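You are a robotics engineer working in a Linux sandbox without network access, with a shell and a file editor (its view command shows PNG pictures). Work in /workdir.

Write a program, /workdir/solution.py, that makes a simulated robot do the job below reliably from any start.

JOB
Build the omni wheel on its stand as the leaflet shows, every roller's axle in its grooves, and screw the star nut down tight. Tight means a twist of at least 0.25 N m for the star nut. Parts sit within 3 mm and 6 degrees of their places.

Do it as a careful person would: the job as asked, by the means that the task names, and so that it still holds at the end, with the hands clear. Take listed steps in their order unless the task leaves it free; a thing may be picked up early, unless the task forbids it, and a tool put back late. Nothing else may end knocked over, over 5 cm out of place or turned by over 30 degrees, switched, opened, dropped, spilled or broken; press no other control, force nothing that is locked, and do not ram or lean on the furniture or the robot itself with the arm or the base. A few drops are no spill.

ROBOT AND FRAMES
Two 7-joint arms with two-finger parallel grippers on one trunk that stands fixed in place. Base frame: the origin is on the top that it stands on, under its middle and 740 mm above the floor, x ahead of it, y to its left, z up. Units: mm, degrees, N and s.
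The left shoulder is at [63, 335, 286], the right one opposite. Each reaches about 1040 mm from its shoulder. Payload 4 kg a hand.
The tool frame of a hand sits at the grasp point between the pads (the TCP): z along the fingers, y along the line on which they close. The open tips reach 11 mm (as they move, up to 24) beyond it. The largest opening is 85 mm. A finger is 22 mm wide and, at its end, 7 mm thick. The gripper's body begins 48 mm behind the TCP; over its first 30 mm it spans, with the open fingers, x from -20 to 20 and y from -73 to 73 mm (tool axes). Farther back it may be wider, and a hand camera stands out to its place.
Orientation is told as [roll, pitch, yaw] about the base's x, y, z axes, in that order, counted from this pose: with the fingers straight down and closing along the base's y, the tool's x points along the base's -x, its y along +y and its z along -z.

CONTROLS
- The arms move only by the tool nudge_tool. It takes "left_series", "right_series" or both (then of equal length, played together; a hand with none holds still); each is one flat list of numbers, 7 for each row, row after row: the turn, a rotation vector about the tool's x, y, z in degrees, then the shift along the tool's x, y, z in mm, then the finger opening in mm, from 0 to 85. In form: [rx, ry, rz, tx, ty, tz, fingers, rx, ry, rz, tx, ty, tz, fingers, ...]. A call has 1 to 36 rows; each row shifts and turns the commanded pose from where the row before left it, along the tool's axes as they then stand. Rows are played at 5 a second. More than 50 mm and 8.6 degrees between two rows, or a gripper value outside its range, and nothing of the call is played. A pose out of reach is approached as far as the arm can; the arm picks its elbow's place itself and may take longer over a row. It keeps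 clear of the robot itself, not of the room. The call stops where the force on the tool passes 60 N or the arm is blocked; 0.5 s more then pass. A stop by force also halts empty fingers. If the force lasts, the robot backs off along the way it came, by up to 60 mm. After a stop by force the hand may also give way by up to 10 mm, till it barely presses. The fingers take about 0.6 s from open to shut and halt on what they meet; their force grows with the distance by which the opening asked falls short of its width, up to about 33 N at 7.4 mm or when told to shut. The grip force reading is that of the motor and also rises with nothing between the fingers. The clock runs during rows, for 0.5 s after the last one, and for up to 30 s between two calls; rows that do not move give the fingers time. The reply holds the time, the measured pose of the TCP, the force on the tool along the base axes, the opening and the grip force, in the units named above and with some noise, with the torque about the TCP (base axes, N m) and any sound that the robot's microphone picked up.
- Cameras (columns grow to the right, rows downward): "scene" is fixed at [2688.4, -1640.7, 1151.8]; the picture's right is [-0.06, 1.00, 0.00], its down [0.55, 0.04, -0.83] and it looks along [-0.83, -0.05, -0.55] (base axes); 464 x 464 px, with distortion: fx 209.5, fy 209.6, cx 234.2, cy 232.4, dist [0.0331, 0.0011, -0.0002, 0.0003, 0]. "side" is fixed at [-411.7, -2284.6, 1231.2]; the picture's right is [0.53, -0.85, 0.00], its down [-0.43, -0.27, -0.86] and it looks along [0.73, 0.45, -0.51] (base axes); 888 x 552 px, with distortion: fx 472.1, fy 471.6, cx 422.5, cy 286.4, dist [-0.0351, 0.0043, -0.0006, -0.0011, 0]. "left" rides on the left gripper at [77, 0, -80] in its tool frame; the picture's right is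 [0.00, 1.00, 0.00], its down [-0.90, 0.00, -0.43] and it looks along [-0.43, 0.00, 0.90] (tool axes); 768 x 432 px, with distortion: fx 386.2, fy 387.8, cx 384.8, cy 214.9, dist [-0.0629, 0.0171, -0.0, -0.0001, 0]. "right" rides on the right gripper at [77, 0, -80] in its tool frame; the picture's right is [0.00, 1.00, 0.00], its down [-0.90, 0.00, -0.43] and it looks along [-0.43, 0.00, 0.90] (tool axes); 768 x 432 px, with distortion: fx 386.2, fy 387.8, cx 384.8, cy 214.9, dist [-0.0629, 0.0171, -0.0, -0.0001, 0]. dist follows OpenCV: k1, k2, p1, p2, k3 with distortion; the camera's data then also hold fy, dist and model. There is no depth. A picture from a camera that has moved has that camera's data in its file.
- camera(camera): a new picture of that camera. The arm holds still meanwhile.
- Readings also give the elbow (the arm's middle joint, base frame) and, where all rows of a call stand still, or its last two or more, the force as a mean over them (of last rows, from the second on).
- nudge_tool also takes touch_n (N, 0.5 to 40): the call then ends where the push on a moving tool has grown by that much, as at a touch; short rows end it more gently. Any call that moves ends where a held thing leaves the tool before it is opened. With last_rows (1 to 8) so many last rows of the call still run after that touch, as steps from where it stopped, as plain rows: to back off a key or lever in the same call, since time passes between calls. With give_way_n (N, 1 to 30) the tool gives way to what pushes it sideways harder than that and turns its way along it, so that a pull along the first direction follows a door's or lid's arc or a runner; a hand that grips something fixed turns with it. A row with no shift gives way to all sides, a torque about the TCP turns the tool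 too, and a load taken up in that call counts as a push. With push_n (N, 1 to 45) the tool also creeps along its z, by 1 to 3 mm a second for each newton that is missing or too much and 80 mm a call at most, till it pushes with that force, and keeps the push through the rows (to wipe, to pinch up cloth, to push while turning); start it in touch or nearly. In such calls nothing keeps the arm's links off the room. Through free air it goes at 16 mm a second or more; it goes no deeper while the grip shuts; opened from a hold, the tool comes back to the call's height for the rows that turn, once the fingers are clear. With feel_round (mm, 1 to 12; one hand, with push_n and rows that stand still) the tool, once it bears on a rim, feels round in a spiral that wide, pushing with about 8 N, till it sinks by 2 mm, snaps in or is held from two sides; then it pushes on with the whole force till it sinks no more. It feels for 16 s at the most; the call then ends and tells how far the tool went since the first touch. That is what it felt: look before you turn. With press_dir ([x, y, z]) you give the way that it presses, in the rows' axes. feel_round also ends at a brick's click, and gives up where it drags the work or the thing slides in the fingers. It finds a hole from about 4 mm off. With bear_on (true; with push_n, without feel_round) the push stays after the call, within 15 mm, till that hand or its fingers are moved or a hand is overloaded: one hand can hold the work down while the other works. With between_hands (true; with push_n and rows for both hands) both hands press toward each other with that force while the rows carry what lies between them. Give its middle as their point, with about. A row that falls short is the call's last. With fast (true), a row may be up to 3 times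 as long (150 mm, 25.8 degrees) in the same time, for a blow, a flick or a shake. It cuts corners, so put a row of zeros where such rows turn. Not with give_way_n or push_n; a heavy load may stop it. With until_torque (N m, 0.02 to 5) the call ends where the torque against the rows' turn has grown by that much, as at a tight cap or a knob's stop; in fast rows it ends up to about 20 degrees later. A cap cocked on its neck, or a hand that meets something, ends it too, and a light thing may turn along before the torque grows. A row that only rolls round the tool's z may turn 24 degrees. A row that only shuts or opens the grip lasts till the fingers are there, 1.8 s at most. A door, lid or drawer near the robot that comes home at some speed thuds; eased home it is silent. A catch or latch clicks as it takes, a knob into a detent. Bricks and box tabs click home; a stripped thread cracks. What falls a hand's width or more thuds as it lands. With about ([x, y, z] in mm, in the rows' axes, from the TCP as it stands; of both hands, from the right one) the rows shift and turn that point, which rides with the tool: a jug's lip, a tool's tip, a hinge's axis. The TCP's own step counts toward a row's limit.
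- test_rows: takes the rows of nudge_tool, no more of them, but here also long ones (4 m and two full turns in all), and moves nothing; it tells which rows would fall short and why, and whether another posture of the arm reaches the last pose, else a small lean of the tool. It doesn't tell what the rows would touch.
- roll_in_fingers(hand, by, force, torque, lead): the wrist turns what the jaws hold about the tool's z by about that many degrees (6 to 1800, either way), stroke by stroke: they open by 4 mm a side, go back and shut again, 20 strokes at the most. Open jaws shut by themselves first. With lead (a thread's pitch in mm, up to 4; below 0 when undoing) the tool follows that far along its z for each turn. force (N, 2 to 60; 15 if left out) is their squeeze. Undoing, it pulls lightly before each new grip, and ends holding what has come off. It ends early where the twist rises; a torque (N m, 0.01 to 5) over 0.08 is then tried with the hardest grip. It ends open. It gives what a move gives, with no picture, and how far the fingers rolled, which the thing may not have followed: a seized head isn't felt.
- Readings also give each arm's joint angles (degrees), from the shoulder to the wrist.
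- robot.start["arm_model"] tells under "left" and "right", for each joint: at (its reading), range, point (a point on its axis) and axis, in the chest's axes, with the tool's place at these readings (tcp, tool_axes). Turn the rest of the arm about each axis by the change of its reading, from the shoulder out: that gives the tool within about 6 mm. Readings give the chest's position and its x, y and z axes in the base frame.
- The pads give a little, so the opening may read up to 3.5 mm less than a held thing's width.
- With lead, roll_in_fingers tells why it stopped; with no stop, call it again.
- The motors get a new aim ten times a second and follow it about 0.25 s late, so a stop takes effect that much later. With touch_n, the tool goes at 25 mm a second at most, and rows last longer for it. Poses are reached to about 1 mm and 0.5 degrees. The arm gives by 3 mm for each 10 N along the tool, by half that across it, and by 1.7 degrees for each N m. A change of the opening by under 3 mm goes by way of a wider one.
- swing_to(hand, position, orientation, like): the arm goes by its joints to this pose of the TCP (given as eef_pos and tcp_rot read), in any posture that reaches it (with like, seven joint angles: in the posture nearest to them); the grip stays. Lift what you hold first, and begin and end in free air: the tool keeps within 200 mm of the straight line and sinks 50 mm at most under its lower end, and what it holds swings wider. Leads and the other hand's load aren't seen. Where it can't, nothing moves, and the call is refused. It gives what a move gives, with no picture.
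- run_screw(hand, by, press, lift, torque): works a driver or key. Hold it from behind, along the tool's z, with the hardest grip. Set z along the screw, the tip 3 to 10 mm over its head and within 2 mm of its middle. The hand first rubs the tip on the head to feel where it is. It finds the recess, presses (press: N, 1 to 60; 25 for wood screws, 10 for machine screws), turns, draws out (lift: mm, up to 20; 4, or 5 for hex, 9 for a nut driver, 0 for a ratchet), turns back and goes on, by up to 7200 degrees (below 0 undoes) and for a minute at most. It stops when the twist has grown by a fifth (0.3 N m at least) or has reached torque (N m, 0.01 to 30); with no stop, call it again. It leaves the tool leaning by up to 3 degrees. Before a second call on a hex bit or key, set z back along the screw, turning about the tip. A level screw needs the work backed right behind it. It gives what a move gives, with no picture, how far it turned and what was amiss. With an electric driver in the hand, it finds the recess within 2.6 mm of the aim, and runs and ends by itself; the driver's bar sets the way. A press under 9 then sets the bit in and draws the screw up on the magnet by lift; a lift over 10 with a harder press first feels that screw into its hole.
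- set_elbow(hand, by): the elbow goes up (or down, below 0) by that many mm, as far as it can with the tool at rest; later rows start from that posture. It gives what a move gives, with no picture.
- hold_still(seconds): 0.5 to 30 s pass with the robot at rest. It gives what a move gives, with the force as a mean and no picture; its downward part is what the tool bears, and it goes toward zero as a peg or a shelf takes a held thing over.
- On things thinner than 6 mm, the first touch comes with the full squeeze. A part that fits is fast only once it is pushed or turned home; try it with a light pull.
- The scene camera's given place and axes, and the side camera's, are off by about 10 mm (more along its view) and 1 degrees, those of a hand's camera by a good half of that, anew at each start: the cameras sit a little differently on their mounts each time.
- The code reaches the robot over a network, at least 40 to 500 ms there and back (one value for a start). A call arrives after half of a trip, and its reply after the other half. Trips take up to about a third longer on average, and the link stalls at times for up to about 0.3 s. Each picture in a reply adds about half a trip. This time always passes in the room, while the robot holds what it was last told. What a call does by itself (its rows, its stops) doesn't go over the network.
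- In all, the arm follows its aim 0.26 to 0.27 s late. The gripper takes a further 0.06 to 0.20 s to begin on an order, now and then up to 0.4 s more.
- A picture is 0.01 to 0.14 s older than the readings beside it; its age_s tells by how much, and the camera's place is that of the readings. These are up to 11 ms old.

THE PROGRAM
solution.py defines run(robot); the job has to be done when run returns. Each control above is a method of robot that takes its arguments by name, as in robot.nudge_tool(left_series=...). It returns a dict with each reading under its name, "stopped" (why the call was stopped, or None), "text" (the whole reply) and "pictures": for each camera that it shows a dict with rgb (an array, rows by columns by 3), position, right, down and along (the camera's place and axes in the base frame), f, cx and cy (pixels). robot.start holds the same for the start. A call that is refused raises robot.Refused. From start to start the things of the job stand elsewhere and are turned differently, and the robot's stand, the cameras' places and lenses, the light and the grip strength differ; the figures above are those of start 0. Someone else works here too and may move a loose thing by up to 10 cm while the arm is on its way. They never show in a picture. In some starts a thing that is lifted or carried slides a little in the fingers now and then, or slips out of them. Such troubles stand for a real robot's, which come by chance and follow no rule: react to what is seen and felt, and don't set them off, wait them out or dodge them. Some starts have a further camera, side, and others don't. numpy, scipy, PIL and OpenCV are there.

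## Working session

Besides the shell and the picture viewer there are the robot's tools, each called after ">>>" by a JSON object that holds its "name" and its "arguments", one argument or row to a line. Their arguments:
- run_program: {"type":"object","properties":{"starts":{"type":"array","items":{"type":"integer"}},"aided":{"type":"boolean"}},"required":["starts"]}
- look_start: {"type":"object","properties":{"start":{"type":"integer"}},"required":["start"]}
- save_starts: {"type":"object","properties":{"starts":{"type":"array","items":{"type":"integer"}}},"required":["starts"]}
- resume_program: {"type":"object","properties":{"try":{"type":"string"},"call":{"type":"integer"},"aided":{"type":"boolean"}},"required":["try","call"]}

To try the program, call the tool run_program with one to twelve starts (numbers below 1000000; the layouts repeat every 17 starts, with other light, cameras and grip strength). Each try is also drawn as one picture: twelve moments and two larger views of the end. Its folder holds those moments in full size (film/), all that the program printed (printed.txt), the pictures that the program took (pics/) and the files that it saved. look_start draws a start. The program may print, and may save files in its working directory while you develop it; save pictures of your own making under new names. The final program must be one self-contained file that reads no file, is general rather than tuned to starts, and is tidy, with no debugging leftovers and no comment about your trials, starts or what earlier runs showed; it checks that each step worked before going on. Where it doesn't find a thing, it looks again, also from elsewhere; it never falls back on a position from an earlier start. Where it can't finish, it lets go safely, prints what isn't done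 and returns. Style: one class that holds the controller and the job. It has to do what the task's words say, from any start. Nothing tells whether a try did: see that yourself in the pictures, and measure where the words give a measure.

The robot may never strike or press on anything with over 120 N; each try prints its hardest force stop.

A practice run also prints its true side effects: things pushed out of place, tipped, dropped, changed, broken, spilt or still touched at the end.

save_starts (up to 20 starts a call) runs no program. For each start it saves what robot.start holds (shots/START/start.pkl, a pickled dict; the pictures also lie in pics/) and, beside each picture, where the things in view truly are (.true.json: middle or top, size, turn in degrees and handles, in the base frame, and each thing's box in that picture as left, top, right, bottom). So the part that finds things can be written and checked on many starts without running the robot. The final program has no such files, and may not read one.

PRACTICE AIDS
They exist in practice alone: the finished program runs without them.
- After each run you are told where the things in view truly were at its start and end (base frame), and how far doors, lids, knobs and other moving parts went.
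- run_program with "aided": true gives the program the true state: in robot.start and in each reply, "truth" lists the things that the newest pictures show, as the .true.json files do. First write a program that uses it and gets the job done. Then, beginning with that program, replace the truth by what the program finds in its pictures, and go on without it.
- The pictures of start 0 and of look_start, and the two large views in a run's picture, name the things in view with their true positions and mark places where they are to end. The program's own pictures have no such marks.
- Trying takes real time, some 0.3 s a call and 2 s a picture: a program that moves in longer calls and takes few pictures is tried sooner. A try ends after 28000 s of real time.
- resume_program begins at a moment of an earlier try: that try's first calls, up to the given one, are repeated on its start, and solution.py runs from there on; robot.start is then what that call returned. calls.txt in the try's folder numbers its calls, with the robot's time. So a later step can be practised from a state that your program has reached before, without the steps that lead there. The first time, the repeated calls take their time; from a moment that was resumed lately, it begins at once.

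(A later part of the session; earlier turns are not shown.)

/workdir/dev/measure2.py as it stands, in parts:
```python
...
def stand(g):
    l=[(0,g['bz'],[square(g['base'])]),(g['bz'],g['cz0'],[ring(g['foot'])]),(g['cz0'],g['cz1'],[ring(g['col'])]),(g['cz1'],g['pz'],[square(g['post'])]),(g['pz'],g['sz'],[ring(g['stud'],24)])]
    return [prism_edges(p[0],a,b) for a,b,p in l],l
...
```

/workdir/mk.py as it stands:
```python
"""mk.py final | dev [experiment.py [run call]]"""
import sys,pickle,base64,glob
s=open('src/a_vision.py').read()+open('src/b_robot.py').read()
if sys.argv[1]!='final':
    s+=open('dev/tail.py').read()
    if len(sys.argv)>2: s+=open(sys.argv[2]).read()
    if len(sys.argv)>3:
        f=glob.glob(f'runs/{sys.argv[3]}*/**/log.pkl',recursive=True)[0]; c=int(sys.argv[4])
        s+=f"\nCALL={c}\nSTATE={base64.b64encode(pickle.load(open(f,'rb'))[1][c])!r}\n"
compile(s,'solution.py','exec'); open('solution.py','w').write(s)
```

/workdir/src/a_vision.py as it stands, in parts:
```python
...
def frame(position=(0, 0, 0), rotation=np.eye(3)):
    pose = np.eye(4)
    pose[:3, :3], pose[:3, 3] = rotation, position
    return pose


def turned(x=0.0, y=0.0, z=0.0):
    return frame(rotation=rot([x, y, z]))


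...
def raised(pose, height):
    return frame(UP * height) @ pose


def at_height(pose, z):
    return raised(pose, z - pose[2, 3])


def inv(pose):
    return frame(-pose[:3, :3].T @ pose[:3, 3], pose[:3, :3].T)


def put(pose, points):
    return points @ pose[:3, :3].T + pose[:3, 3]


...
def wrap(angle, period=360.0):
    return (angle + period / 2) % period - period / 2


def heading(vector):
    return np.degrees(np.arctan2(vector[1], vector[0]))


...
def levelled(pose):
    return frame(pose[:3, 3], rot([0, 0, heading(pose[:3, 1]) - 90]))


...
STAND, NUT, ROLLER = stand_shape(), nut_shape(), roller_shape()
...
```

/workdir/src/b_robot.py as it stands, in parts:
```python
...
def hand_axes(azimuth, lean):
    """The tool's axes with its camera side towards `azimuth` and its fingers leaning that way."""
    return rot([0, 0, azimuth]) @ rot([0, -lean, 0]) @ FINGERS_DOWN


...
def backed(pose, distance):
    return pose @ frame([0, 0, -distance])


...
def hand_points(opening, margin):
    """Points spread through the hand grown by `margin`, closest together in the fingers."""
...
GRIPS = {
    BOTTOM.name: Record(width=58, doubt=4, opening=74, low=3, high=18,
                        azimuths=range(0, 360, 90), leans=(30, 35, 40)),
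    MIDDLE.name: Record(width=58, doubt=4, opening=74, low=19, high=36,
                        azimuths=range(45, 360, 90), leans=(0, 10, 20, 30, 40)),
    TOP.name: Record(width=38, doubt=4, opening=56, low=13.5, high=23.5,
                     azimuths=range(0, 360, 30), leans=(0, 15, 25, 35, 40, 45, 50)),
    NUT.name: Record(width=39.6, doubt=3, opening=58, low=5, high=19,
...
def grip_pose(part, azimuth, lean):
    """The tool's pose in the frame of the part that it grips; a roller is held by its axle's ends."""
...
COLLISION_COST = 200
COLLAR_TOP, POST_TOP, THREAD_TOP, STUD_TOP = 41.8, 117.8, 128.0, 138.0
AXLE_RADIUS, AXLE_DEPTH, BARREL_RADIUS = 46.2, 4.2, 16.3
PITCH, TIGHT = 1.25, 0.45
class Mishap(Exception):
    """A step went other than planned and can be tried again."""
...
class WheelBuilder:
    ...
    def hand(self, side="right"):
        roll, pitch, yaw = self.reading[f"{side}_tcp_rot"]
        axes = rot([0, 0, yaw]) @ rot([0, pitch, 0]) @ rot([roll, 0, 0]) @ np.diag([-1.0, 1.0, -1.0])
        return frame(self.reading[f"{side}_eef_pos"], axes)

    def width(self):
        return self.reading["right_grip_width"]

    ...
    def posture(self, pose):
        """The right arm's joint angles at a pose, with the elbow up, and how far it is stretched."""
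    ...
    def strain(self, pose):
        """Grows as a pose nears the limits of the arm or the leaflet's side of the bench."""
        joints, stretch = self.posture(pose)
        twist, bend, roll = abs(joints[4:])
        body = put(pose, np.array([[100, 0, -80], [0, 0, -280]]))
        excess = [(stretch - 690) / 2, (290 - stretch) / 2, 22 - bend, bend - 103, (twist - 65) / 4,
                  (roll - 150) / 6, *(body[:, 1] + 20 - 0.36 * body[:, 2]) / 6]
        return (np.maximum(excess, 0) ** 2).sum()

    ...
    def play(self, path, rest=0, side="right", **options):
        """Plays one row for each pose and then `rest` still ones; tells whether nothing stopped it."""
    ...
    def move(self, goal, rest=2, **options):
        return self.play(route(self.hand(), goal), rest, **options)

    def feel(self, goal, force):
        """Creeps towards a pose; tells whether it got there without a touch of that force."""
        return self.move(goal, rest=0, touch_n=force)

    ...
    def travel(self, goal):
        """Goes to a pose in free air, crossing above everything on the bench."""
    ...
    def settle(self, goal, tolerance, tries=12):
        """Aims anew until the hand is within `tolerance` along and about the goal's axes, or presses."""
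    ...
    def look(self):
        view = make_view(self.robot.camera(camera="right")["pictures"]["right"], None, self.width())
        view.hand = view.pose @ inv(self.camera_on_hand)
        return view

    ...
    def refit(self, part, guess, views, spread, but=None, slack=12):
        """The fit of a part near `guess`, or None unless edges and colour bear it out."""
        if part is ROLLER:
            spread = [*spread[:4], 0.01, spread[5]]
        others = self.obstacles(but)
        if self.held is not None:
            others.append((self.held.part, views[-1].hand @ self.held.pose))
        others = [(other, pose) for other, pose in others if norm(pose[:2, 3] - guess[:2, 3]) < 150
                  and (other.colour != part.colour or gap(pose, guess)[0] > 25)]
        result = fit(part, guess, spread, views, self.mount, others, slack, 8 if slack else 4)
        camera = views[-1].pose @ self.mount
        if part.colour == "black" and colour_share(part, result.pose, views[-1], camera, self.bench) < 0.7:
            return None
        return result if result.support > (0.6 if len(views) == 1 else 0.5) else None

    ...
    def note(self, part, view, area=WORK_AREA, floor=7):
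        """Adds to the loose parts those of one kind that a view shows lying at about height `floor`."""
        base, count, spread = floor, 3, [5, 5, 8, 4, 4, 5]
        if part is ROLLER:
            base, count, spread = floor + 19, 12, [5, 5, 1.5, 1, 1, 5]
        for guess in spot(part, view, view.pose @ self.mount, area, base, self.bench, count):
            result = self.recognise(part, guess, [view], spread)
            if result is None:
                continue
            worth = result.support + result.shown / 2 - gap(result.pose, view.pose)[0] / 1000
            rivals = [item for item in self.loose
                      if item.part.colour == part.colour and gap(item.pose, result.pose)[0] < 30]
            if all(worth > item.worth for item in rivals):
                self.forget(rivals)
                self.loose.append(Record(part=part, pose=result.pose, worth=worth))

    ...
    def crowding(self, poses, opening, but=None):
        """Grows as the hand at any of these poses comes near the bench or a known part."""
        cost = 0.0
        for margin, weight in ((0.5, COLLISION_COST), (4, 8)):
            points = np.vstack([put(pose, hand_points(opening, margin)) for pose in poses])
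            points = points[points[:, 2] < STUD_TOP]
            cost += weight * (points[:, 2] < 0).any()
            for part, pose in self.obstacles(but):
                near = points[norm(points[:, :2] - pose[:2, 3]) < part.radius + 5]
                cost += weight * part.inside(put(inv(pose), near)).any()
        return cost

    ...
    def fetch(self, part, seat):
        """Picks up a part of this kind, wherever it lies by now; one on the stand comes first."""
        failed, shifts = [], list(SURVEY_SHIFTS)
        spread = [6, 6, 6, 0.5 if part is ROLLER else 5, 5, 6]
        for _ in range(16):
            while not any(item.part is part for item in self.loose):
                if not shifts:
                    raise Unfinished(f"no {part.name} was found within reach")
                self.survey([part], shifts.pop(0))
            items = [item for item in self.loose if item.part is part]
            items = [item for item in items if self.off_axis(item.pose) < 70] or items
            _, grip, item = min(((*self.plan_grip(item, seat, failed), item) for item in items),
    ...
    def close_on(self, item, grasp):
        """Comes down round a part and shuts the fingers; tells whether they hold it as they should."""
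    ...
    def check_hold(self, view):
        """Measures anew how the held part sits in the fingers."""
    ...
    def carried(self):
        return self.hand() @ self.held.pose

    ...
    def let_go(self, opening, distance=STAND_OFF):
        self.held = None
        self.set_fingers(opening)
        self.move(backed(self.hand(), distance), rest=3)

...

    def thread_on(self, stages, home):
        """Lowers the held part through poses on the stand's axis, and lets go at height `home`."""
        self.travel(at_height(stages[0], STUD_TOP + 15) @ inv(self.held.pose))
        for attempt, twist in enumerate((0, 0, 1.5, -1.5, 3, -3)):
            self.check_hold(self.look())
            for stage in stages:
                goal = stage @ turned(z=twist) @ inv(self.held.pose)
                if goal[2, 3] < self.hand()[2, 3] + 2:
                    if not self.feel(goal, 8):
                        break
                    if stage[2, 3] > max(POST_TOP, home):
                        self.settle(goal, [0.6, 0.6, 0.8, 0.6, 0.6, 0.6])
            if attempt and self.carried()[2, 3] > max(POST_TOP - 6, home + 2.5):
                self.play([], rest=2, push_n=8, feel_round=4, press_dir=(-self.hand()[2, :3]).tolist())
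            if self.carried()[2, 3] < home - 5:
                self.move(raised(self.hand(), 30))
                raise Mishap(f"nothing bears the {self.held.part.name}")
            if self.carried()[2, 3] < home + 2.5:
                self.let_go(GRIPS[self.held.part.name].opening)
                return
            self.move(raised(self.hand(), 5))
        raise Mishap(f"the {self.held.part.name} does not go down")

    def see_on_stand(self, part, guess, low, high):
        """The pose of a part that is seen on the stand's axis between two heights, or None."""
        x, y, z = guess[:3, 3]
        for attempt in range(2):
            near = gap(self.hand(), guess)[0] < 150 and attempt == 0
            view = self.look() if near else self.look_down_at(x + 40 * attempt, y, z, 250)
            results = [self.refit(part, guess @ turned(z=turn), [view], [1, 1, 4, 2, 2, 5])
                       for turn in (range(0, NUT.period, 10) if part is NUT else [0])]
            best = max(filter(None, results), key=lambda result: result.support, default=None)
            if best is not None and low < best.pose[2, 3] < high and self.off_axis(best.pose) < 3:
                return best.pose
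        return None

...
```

View /workdir/view/a.png

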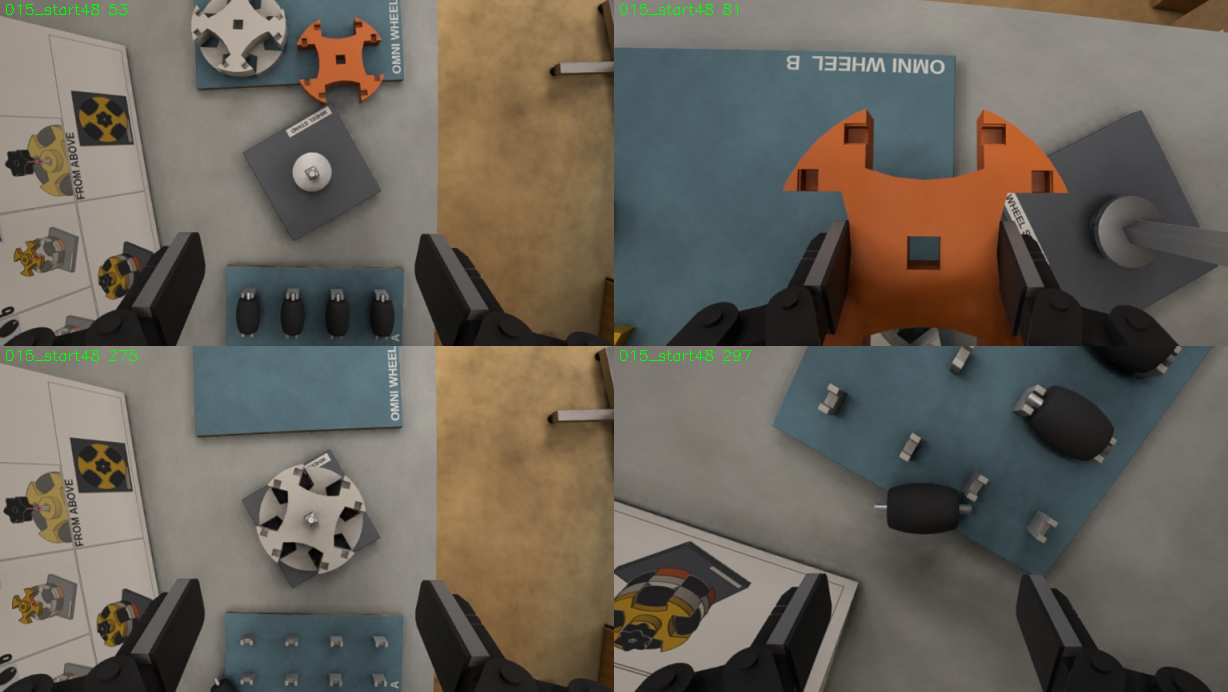

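```bash
cd /workdir && python3 - <<'E'
s=open('src/b_robot.py').read()
def rep(a,b,n=1):
    global s
    assert s.count(a)==n,(a,s.count(a))
    s=s.replace(a,b)
def between(a,b,new):
    global s
    i=s.index(a); j=s.index(b,i); s=s[:i]+new+s[j:]
rep("leans=(0, 15, 25, 35, 40, 45, 50))","leans=(0, 15, 25, *range(35, 71, 5)))",2)
rep('''        excess = [(stretch - 690) / 2, (290 - stretch) / 2,''','''        excess = [(stretch - 690) / 2, (stretch - 725) * 10, (290 - stretch) / 2,''')
rep('''        for margin, weight in ((0.5, COLLISION_COST), (4, 8)):
            points = np.vstack([put(pose, hand_points(opening, margin)) for pose in poses])
            points = points[points[:, 2] < STUD_TOP]
            cost += weight * (points[:, 2] < 0).any()
''','''        for margin, weight in ((0.5, COLLISION_COST), (4, 8)):
            cloud = hand_points(opening, margin)
            points = np.stack([put(pose, cloud) for pose in poses])
            cost += weight * (points[..., 2] < np.where(cloud[:, 2] < -20, BOARD_TOP, 0)).any()
            points = points[points[..., 2] < STUD_TOP]
''')
rep("COLLAR_TOP, POST_TOP, THREAD_TOP, STUD_TOP = 41.8,","BOARD_TOP, COLLAR_TOP, POST_TOP, THREAD_TOP, STUD_TOP = 10.0, 41.8,")
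rep("(0.6 if len(views) == 1 else 0.5)","(0.6 if len(views) == 1 else 0.45)")
rep("[5, 5, 1.5, 1, 1, 5]","[5, 5, 1.5, 0.2, 0.2, 5]")
rep("0.5 if part is ROLLER else 5","0.2 if part is ROLLER else 5")
between("    def thread_on(self","    def see_on_stand(self",'''    def lower(self, stages, twist):
        """Feels the held part down through those of the poses that lie below it, up to a touch."""
        for stage in stages:
            goal = stage @ turned(z=twist) @ inv(self.held.pose)
            if goal[2, 3] < self.hand()[2, 3] + 2:
                if not self.feel(goal, 8):
                    return
                if stage is not stages[-1]:
                    self.settle(goal, [0.6, 0.6, 0.8, 0.6, 0.6, 0.6])

    def thread_on(self, stages, home):
        """Lowers the held part through poses on the stand's axis, and lets go at height `home`."""
        self.travel(at_height(stages[0], STUD_TOP + 15) @ inv(self.held.pose))
        twists = [0, 0.7, -0.7, 0, 1.5, -1.5, 0.7, -0.7, 2.5, -2.5]
        for attempt in range(len(twists)):
            self.check_hold(self.look())
            self.lower(stages, twists[0])
            if attempt and self.carried()[2, 3] > max(POST_TOP - 6, home + 2.5):
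                self.play([], rest=2, push_n=8, feel_round=4, press_dir=(-self.hand()[2, :3]).tolist())
            above = self.carried()[2, 3] - home
            if above < -5:
                self.move(raised(self.hand(), 30))
                raise Mishap(f"nothing bears the {self.held.part.name}")
            if above < 2.5:
                self.let_go(GRIPS[self.held.part.name].opening)
                return
            if above < 13:  # its pockets have met the ends of the rollers
                twists.pop(0)
            self.move(raised(self.hand(), 5))
        raise Mishap(f"the {self.held.part.name} does not go down")

''')
open('src/b_robot.py','w').write(s)
E
cat > dev/e4.py <<'E'
def main(b):
    r=b.refit(NUT,at_height(b.stand,119.5),[b.look()],[1,1,2,1,1,5])
    pose=b.see_on_stand(NUT,at_height(b.stand,120),110,138); nut=Record(part=NUT,pose=pose)
    upright = levelled(frame([*b.stand[:2, 3], nut.pose[2, 3]], nut.pose[:3, :3]))
    grasp = min((upright @ grip_pose(NUT, azimuth, 0) for azimuth in GRIPS[NUT.name].azimuths), key=lambda pose: abs(b.posture(pose)[0][6]))
    b.opening['right']=58; b.travel(backed(grasp,40)); b.close_on(nut,grasp); h0=heading(b.hand()[:3,0])
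    def step(d):
        b.play([b.hand()@turned(z=d)],rest=3); print(f"{wrap(h0-heading(b.hand()[:3,0])):.1f}:{b.reading['right_moment'][2]:.2f}/{b.width():.1f}",end=' ')
        return abs(b.reading['right_moment'][2])
    for k in range(10):
        if step(0.7)>0.42: break
    print('\nback')
    for k in range(24): step(-0.8 if k<16 else -4)
    b.let_go(58)
E
n=$(grep "see_on_stand" runs/015_start49/log.txt | tail -1 | sed 's/.*at call //'); echo $n; python3 mk.py dev dev/e4.py 015_start49 $n
```

```text
374
```

>>> {"name": "resume_program", "arguments": {
  "try": "015_start49",
  "call": 374
}}

```text
start 49: the program ran to its end; ended at 986 s after 40 calls; force stops 0; side effects: none; picture: runs/016_start49/film.png
truly, at the start (base frame, mm): wheel stand middle [510.0, -138.0, 69.0], turned 0.0 degrees; rubber roller middle [237.0, -105.0, 29.0], turned -15.0 degrees; rubber roller middle [222.0, -163.0, 29.0], turned -15.0 degrees; rubber roller middle [206.0, -220.0, 29.0], turned -15.0 degrees; rubber roller middle [190.0, -278.0, 29.0], turned -15.0 degrees; rubber roller middle [336.0, -132.0, 29.0], turned -15.0 degrees; rubber roller middle [320.0, -190.0, 29.0], turned -15.0 degrees; rubber roller middle [304.0, -248.0, 29.0], turned -15.0 degrees; rubber roller middle [288.0, -305.0, 29.0], turned -15.0 degrees; wheel plate middle [691.0, -301.0, 19.0], turned 73.0 degrees; wheel plate middle [694.0, -122.0, 28.0], turned -7.0 degrees; wheel plate middle [883.0, -135.0, 22.0], turned 38.0 degrees; star nut middle [532.0, -264.0, 10.0], turned -167.0 degrees; omni wheel leaflet middle [495.0, 97.0, 133.0], turned -4.0 degrees; omni wheel parts board middle [768.0, -198.0, 5.0], turned -1.0 degrees; omni wheel parts board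 middle [263.0, -204.0, 16.0], turned -15.0 degrees
truly, at the end (base frame, mm): wheel stand middle [510.0, -138.0, 69.0], turned 0.0 degrees; rubber roller middle [479.0, -171.0, 92.0], turned -45.0 degrees; rubber roller middle [477.0, -105.0, 92.0], turned -135.0 degrees; rubber roller middle [543.0, -171.0, 92.0], turned 45.0 degrees; rubber roller middle [543.0, -106.0, 92.0], turned 135.0 degrees; rubber roller middle [556.0, -138.0, 56.0], turned -90.0 degrees; rubber roller middle [511.0, -92.0, 56.0], turned -180.0 degrees; rubber roller middle [465.0, -138.0, 56.0], turned -90.0 degrees; rubber roller middle [510.0, -184.0, 56.0], turned 0.0 degrees; wheel plate middle [510.0, -138.0, 51.0], turned 90.0 degrees; wheel plate middle [510.0, -138.0, 78.0], turned 0.0 degrees; wheel plate middle [510.0, -138.0, 108.0], turned 90.0 degrees; star nut middle [510.0, -138.0, 130.0], turned -143.0 degrees; omni wheel leaflet middle [495.0, 97.0, 133.0], turned -4.0 degrees; omni wheel parts board middle [263.0, -205.0, 16.0], turned -15.0 degrees; omni wheel parts board middle [768.0, -198.0, 5.0], turned -1.0 degrees
0.3:0.38/40.0 0.9:0.28/40.0 1.5:0.18/40.5 2.4:0.25/40.5 2.9:0.42/40.5 3.7:0.22/40.5 4.2:0.60/40.5 
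back
3.9:0.18/40.5 3.3:-0.10/40.5 2.8:0.13/40.1 2.2:-0.30/40.1 1.6:-0.07/40.1 1.0:-0.09/40.4 0.0:-0.18/40.4 -0.8:-0.59/40.4 -1.7:-0.05/40.4 -2.5:-0.43/40.4 -3.1:0.18/40.4 -4.1:0.08/40.4 -4.8:0.15/40.4 -5.8:-0.06/40.4 -6.6:-0.31/40.4 -7.3:0.08/40.4 -11.4:-0.27/40.4 -15.6:0.09/40.4 -19.6:-0.16/40.4 -23.7:-0.09/40.4 -27.6:-0.05/40.4 -31.5:-0.06/40.4 -35.5:-0.07/40.4 -39.6:0.01/40.4 calls 414 real 388 cpu 2
```

```bash
cd /workdir && cat > dev/e4.py <<'E'
def main(b):
    pose=b.see_on_stand(NUT,at_height(b.stand,120),110,138); nut=Record(part=NUT,pose=pose)
    upright = levelled(frame([*b.stand[:2, 3], nut.pose[2, 3]], nut.pose[:3, :3]))
    grasp = min((upright @ grip_pose(NUT, azimuth, 0) for azimuth in GRIPS[NUT.name].azimuths), key=lambda pose: abs(b.posture(pose)[0][6]))
    b.opening['right']=58; b.travel(backed(grasp,40)); b.close_on(nut,grasp); h0=heading(b.hand()[:3,0])
    def step(d):
        b.play([b.hand()@turned(z=d)],rest=2); m=[]
        for k in range(6): b.reading=b.robot.hold_still(seconds=0.5); m.append(b.reading['right_moment'][2])
        r=b.robot.camera(camera='right'); t=r['truth']; t=t['things'] if isinstance(t,dict) else t
        print(f"{wrap(h0-heading(b.hand()[:3,0])):.1f} M{np.mean(m):.2f}+-{np.std(m):.2f} w{b.width():.1f}",[(x['name'][-5:],x['yaw']) for x in t if 'roller' not in x['name'] and 'wheel ' in x['name'] and 'omni' not in x['name'] or 'nut' in x['name']])
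        return abs(np.mean(m))
    step(0)
    for k in range(14):
        if step(1.5)>0.7: break
    print(b.reading['text'][-300:])
    b.let_go(58)
E
python3 mk.py dev dev/e4.py 015_start49 374
```

```text
(no output)
```

>>> {"name": "resume_program", "arguments": {
  "try": "015_start49",
  "call": 374,
  "aided": true
}}

```text
start 49: the program ran to its end; ended at 1060 s after 128 calls; force stops 0; side effects: none; picture: runs/017_start49/film.png
truly, at the start (base frame, mm): wheel stand middle [510.0, -138.0, 69.0], turned 0.0 degrees; rubber roller middle [237.0, -105.0, 29.0], turned -15.0 degrees; rubber roller middle [222.0, -163.0, 29.0], turned -15.0 degrees; rubber roller middle [206.0, -220.0, 29.0], turned -15.0 degrees; rubber roller middle [190.0, -278.0, 29.0], turned -15.0 degrees; rubber roller middle [336.0, -132.0, 29.0], turned -15.0 degrees; rubber roller middle [320.0, -190.0, 29.0], turned -15.0 degrees; rubber roller middle [304.0, -248.0, 29.0], turned -15.0 degrees; rubber roller middle [288.0, -305.0, 29.0], turned -15.0 degrees; wheel plate middle [691.0, -301.0, 19.0], turned 73.0 degrees; wheel plate middle [694.0, -122.0, 28.0], turned -7.0 degrees; wheel plate middle [883.0, -135.0, 22.0], turned 38.0 degrees; star nut middle [532.0, -264.0, 10.0], turned -167.0 degrees; omni wheel leaflet middle [495.0, 97.0, 133.0], turned -4.0 degrees; omni wheel parts board middle [768.0, -198.0, 5.0], turned -1.0 degrees; omni wheel parts board middle [263.0, -204.0, 16.0], turned -15.0 degrees
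truly, at the end (base frame, mm): wheel stand middle [510.0, -138.0, 69.0], turned 0.0 degrees; rubber roller middle [478.0, -171.0, 92.0], turned -45.0 degrees; rubber roller middle [477.0, -105.0, 92.0], turned -135.0 degrees; rubber roller middle [543.0, -171.0, 92.0], turned 45.0 degrees; rubber roller middle [543.0, -106.0, 92.0], turned 135.0 degrees; rubber roller middle [556.0, -138.0, 56.0], turned -90.0 degrees; rubber roller middle [511.0, -92.0, 56.0], turned -180.0 degrees; rubber roller middle [510.0, -184.0, 56.0], turned 0.0 degrees; wheel plate middle [510.0, -138.0, 51.0], turned 90.0 degrees; wheel plate middle [510.0, -138.0, 78.0], turned 0.0 degrees; wheel plate middle [510.0, -138.0, 108.0], turned 90.0 degrees; star nut middle [510.0, -138.0, 129.0], turned 165.0 degrees; omni wheel leaflet middle [495.0, 97.0, 133.0], turned -4.0 degrees; omni wheel parts board middle [263.0, -205.0, 16.0], turned -15.0 degrees; omni wheel parts board middle [768.0, -198.0, 5.0], turned -1.0 degrees; green main board middle [510.0, 32.0, -176.0], turned 90.0 degrees
0.0 M0.11+-0.14 w40.0 [('stand', 0.0), ('plate', 90.0), ('plate', 0.0), ('plate', 90.0), ('r nut', 178.0)]
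1.1 M0.22+-0.11 w40.4 [('stand', 0.0), ('plate', 90.0), ('plate', 0.0), ('plate', 90.0), ('r nut', 177.0)]
2.5 M0.18+-0.14 w40.4 [('stand', 0.0), ('plate', 90.0), ('plate', 0.0), ('plate', 90.0), ('r nut', 176.0)]
4.1 M0.34+-0.15 w40.4 [('stand', 0.0), ('plate', 90.0), ('plate', 0.0), ('plate', 90.0), ('r nut', 175.0)]
5.3 M0.29+-0.17 w40.4 [('stand', 0.0), ('plate', 90.0), ('plate', 0.0), ('plate', 90.0), ('r nut', 174.0)]
6.8 M0.26+-0.17 w40.4 [('stand', 0.0), ('plate', 90.0), ('plate', 0.0), ('plate', 90.0), ('r nut', 172.0)]
8.2 M0.41+-0.08 w40.5 [('stand', 0.0), ('plate', 90.0), ('plate', 0.0), ('plate', 90.0), ('r nut', 171.0)]
9.6 M0.29+-0.10 w41.0 [('stand', 0.0), ('plate', 90.0), ('plate', 0.0), ('plate', 90.0), ('r nut', 170.0)]
11.3 M0.40+-0.13 w41.0 [('stand', 0.0), ('plate', 90.0), ('plate', 0.0), ('plate', 90.0), ('r nut', 169.0)]
12.7 M0.34+-0.13 w41.1 [('stand', 0.0), ('plate', 90.0), ('plate', 0.0), ('plate', 90.0), ('r nut', 168.0)]
14.2 M0.26+-0.14 w41.1 [('stand', 0.0), ('plate', 90.0), ('plate', 0.0), ('plate', 90.0), ('r nut', 168.0)]
15.8 M0.34+-0.15 w41.6 [('stand', 0.0), ('plate', 90.0), ('plate', 0.0), ('plate', 90.0), ('r nut', 167.0)]
17.3 M0.34+-0.08 w41.9 [('stand', 0.0), ('plate', 90.0), ('plate', 0.0), ('plate', 90.0), ('r nut', 166.0)]
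18.8 M0.29+-0.13 w41.7 [('stand', 0.0), ('plate', 90.0), ('plate', 0.0), ('plate', 90.0), ('r nut', 166.0)]
20.4 M0.35+-0.09 w42.5 [('stand', 0.0), ('plate', 90.0), ('plate', 0.0), ('plate', 90.0), ('r nut', 165.0)]
0.39, -0.04, 0.37]
right_moment: [-0.26, 0.22, 0.41]
right_grip_width: 42.5
right_gripper_force: 22.5
right_joint angles: [26.8, 33.4, 5.7, 91.8, -3.4, 54.9, -43.0]
right_elbow: [270.0, -231.9, 638.7]
chest position: [-0.1, -0.1, 285.9]
chest axes: [[1.0, 0.0, 0.0], [0.0, 1.0, 0.0], [0.0, 0.0, 1.0]]
calls 502 real 606 cpu 2
```

```bash
cd /workdir && cat > dev/e4.py <<'E'
def main(b):
    pose=b.see_on_stand(NUT,at_height(b.stand,120),110,138); nut=Record(part=NUT,pose=pose)
    upright = levelled(frame([*b.stand[:2, 3], nut.pose[2, 3]], nut.pose[:3, :3]))
    grasp = min((upright @ grip_pose(NUT, azimuth, 0) for azimuth in GRIPS[NUT.name].azimuths), key=lambda pose: abs(b.posture(pose)[0][6]-60))
    b.opening['right']=58; b.travel(backed(grasp,40)); b.feel(grasp,5)
    def truth(full=False):
        r=b.robot.camera(camera='right'); t=r['truth']; t=t['things'] if isinstance(t,dict) else t
        if full: print([x for x in t if 'nut' in x['name']], [k for k in r['truth']] if isinstance(r['truth'],dict) else '')
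        return [(x['name'][-5:],x['yaw']) for x in t if 'roller' not in x['name'] and 'wheel ' in x['name'] and 'omni' not in x['name'] or 'nut' in x['name']]
    print(truth(True))
    for tq in (0.45,0.6,0.8,1.0,1.3,1.8,2.5):
        b.settle(frame([*b.stand[:2, 3], grasp[2, 3]], hand_axes(heading(b.hand()[:3, 0]), 0)), [0.5, 0.5, 1, 0.6, 0.6, 3])
        b.reading=b.robot.roll_in_fingers(hand="right", by=180, lead=PITCH, force=15, torque=tq)
        print(tq,[l for l in b.reading['text'].split('\n') if not l.startswith(('left_','right_','chest','right joints','left joints'))],truth())
    b.let_go(58)
E
python3 mk.py dev dev/e4.py 015_start49 374
```

```text
(no output)
```

>>> {"name": "resume_program", "arguments": {
  "try": "015_start49",
  "call": 374,
  "aided": true
}}

```text
start 49: the program ran to its end; ended at 1095 s after 39 calls; force stops 0; side effects: none; picture: runs/018_start49/film.png
truly, at the start (base frame, mm): wheel stand middle [510.0, -138.0, 69.0], turned 0.0 degrees; rubber roller middle [237.0, -105.0, 29.0], turned -15.0 degrees; rubber roller middle [222.0, -163.0, 29.0], turned -15.0 degrees; rubber roller middle [206.0, -220.0, 29.0], turned -15.0 degrees; rubber roller middle [190.0, -278.0, 29.0], turned -15.0 degrees; rubber roller middle [336.0, -132.0, 29.0], turned -15.0 degrees; rubber roller middle [320.0, -190.0, 29.0], turned -15.0 degrees; rubber roller middle [304.0, -248.0, 29.0], turned -15.0 degrees; rubber roller middle [288.0, -305.0, 29.0], turned -15.0 degrees; wheel plate middle [691.0, -301.0, 19.0], turned 73.0 degrees; wheel plate middle [694.0, -122.0, 28.0], turned -7.0 degrees; wheel plate middle [883.0, -135.0, 22.0], turned 38.0 degrees; star nut middle [532.0, -264.0, 10.0], turned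 -167.0 degrees; omni wheel leaflet middle [495.0, 97.0, 133.0], turned -4.0 degrees; omni wheel parts board middle [768.0, -198.0, 5.0], turned -1.0 degrees; omni wheel parts board middle [263.0, -204.0, 16.0], turned -15.0 degrees
truly, at the end (base frame, mm): wheel stand middle [510.0, -138.0, 69.0], turned 0.0 degrees; rubber roller middle [479.0, -171.0, 92.0], turned -45.0 degrees; rubber roller middle [477.0, -105.0, 92.0], turned -135.0 degrees; rubber roller middle [543.0, -171.0, 92.0], turned 45.0 degrees; rubber roller middle [543.0, -106.0, 92.0], turned 135.0 degrees; rubber roller middle [556.0, -138.0, 56.0], turned -90.0 degrees; rubber roller middle [511.0, -92.0, 56.0], turned -180.0 degrees; rubber roller middle [510.0, -184.0, 56.0], turned 0.0 degrees; wheel plate middle [510.0, -138.0, 51.0], turned 90.0 degrees; wheel plate middle [511.0, -138.0, 78.0], turned 0.0 degrees; wheel plate middle [511.0, -138.0, 108.0], turned 90.0 degrees; star nut middle [510.0, -138.0, 129.0], turned 164.0 degrees; omni wheel leaflet middle [495.0, 97.0, 133.0], turned -4.0 degrees; omni wheel parts board middle [263.0, -205.0, 16.0], turned -15.0 degrees; omni wheel parts board middle [768.0, -198.0, 5.0], turned -1.0 degrees; green main board middle [510.0, 32.0, -176.0], turned 90.0 degrees
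[{'name': 'star nut', 'centre': [510.0, -138.0, 129.0], 'size': [45.0, 40.0, 19.0], 'yaw': 178.0, 'tilt': 0, 'foot_top_z': [120.0, 139.0]}] 
[('stand', 0.0), ('plate', 90.0), ('plate', 0.0), ('plate', 90.0), ('r nut', 178.0)]
0.45 ['t: 950.4', 'fingers rolled: 0.0', 'strokes: 2', 'stopped: the twist at the wrist rose to the torque asked for'] [('stand', 0.0), ('plate', 90.0), ('plate', 0.0), ('plate', 90.0), ('r nut', 176.0)]
0.6 ['t: 969.4', 'fingers rolled: 9.0', 'strokes: 2', 'stopped: the twist at the wrist rose to the torque asked for'] [('stand', 0.0), ('plate', 90.0), ('plate', 0.0), ('plate', 90.0), ('r nut', 167.0)]
0.8 ['t: 986.0', 'fingers rolled: 1.0', 'strokes: 2', 'stopped: the twist at the wrist rose to the torque asked for'] [('stand', 0.0), ('plate', 90.0), ('plate', 0.0), ('plate', 90.0), ('r nut', 167.0)]
1.0 ['t: 1004.3', 'fingers rolled: 180.0', 'strokes: 2'] [('stand', 0.0), ('plate', 90.0), ('plate', 0.0), ('plate', 90.0), ('r nut', 166.0)]
1.3 ['t: 1033.8', 'fingers rolled: 50.0', 'strokes: 3', 'stopped: it turns too hard, or the strokes slip, at about 1.23 N m'] [('stand', 0.0), ('plate', 90.0), ('plate', 0.0), ('plate', 90.0), ('r nut', 165.0)]
1.8 ['t: 1062.3', 'fingers rolled: 150.0', 'strokes: 4', 'stopped: it turns too hard, or the strokes slip, at about 1.19 N m'] [('stand', 0.0), ('plate', 90.0), ('plate', 0.0), ('plate', 90.0), ('r nut', 164.0)]
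2.5 ['t: 1091.4', 'fingers rolled: 150.0', 'strokes: 4', 'stopped: it turns too hard, or the strokes slip, at about 1.21 N m'] [('stand', 0.0), ('plate', 90.0), ('plate', 0.0), ('plate', 90.0), ('r nut', 164.0)]
calls 413 real 488 cpu 2
```

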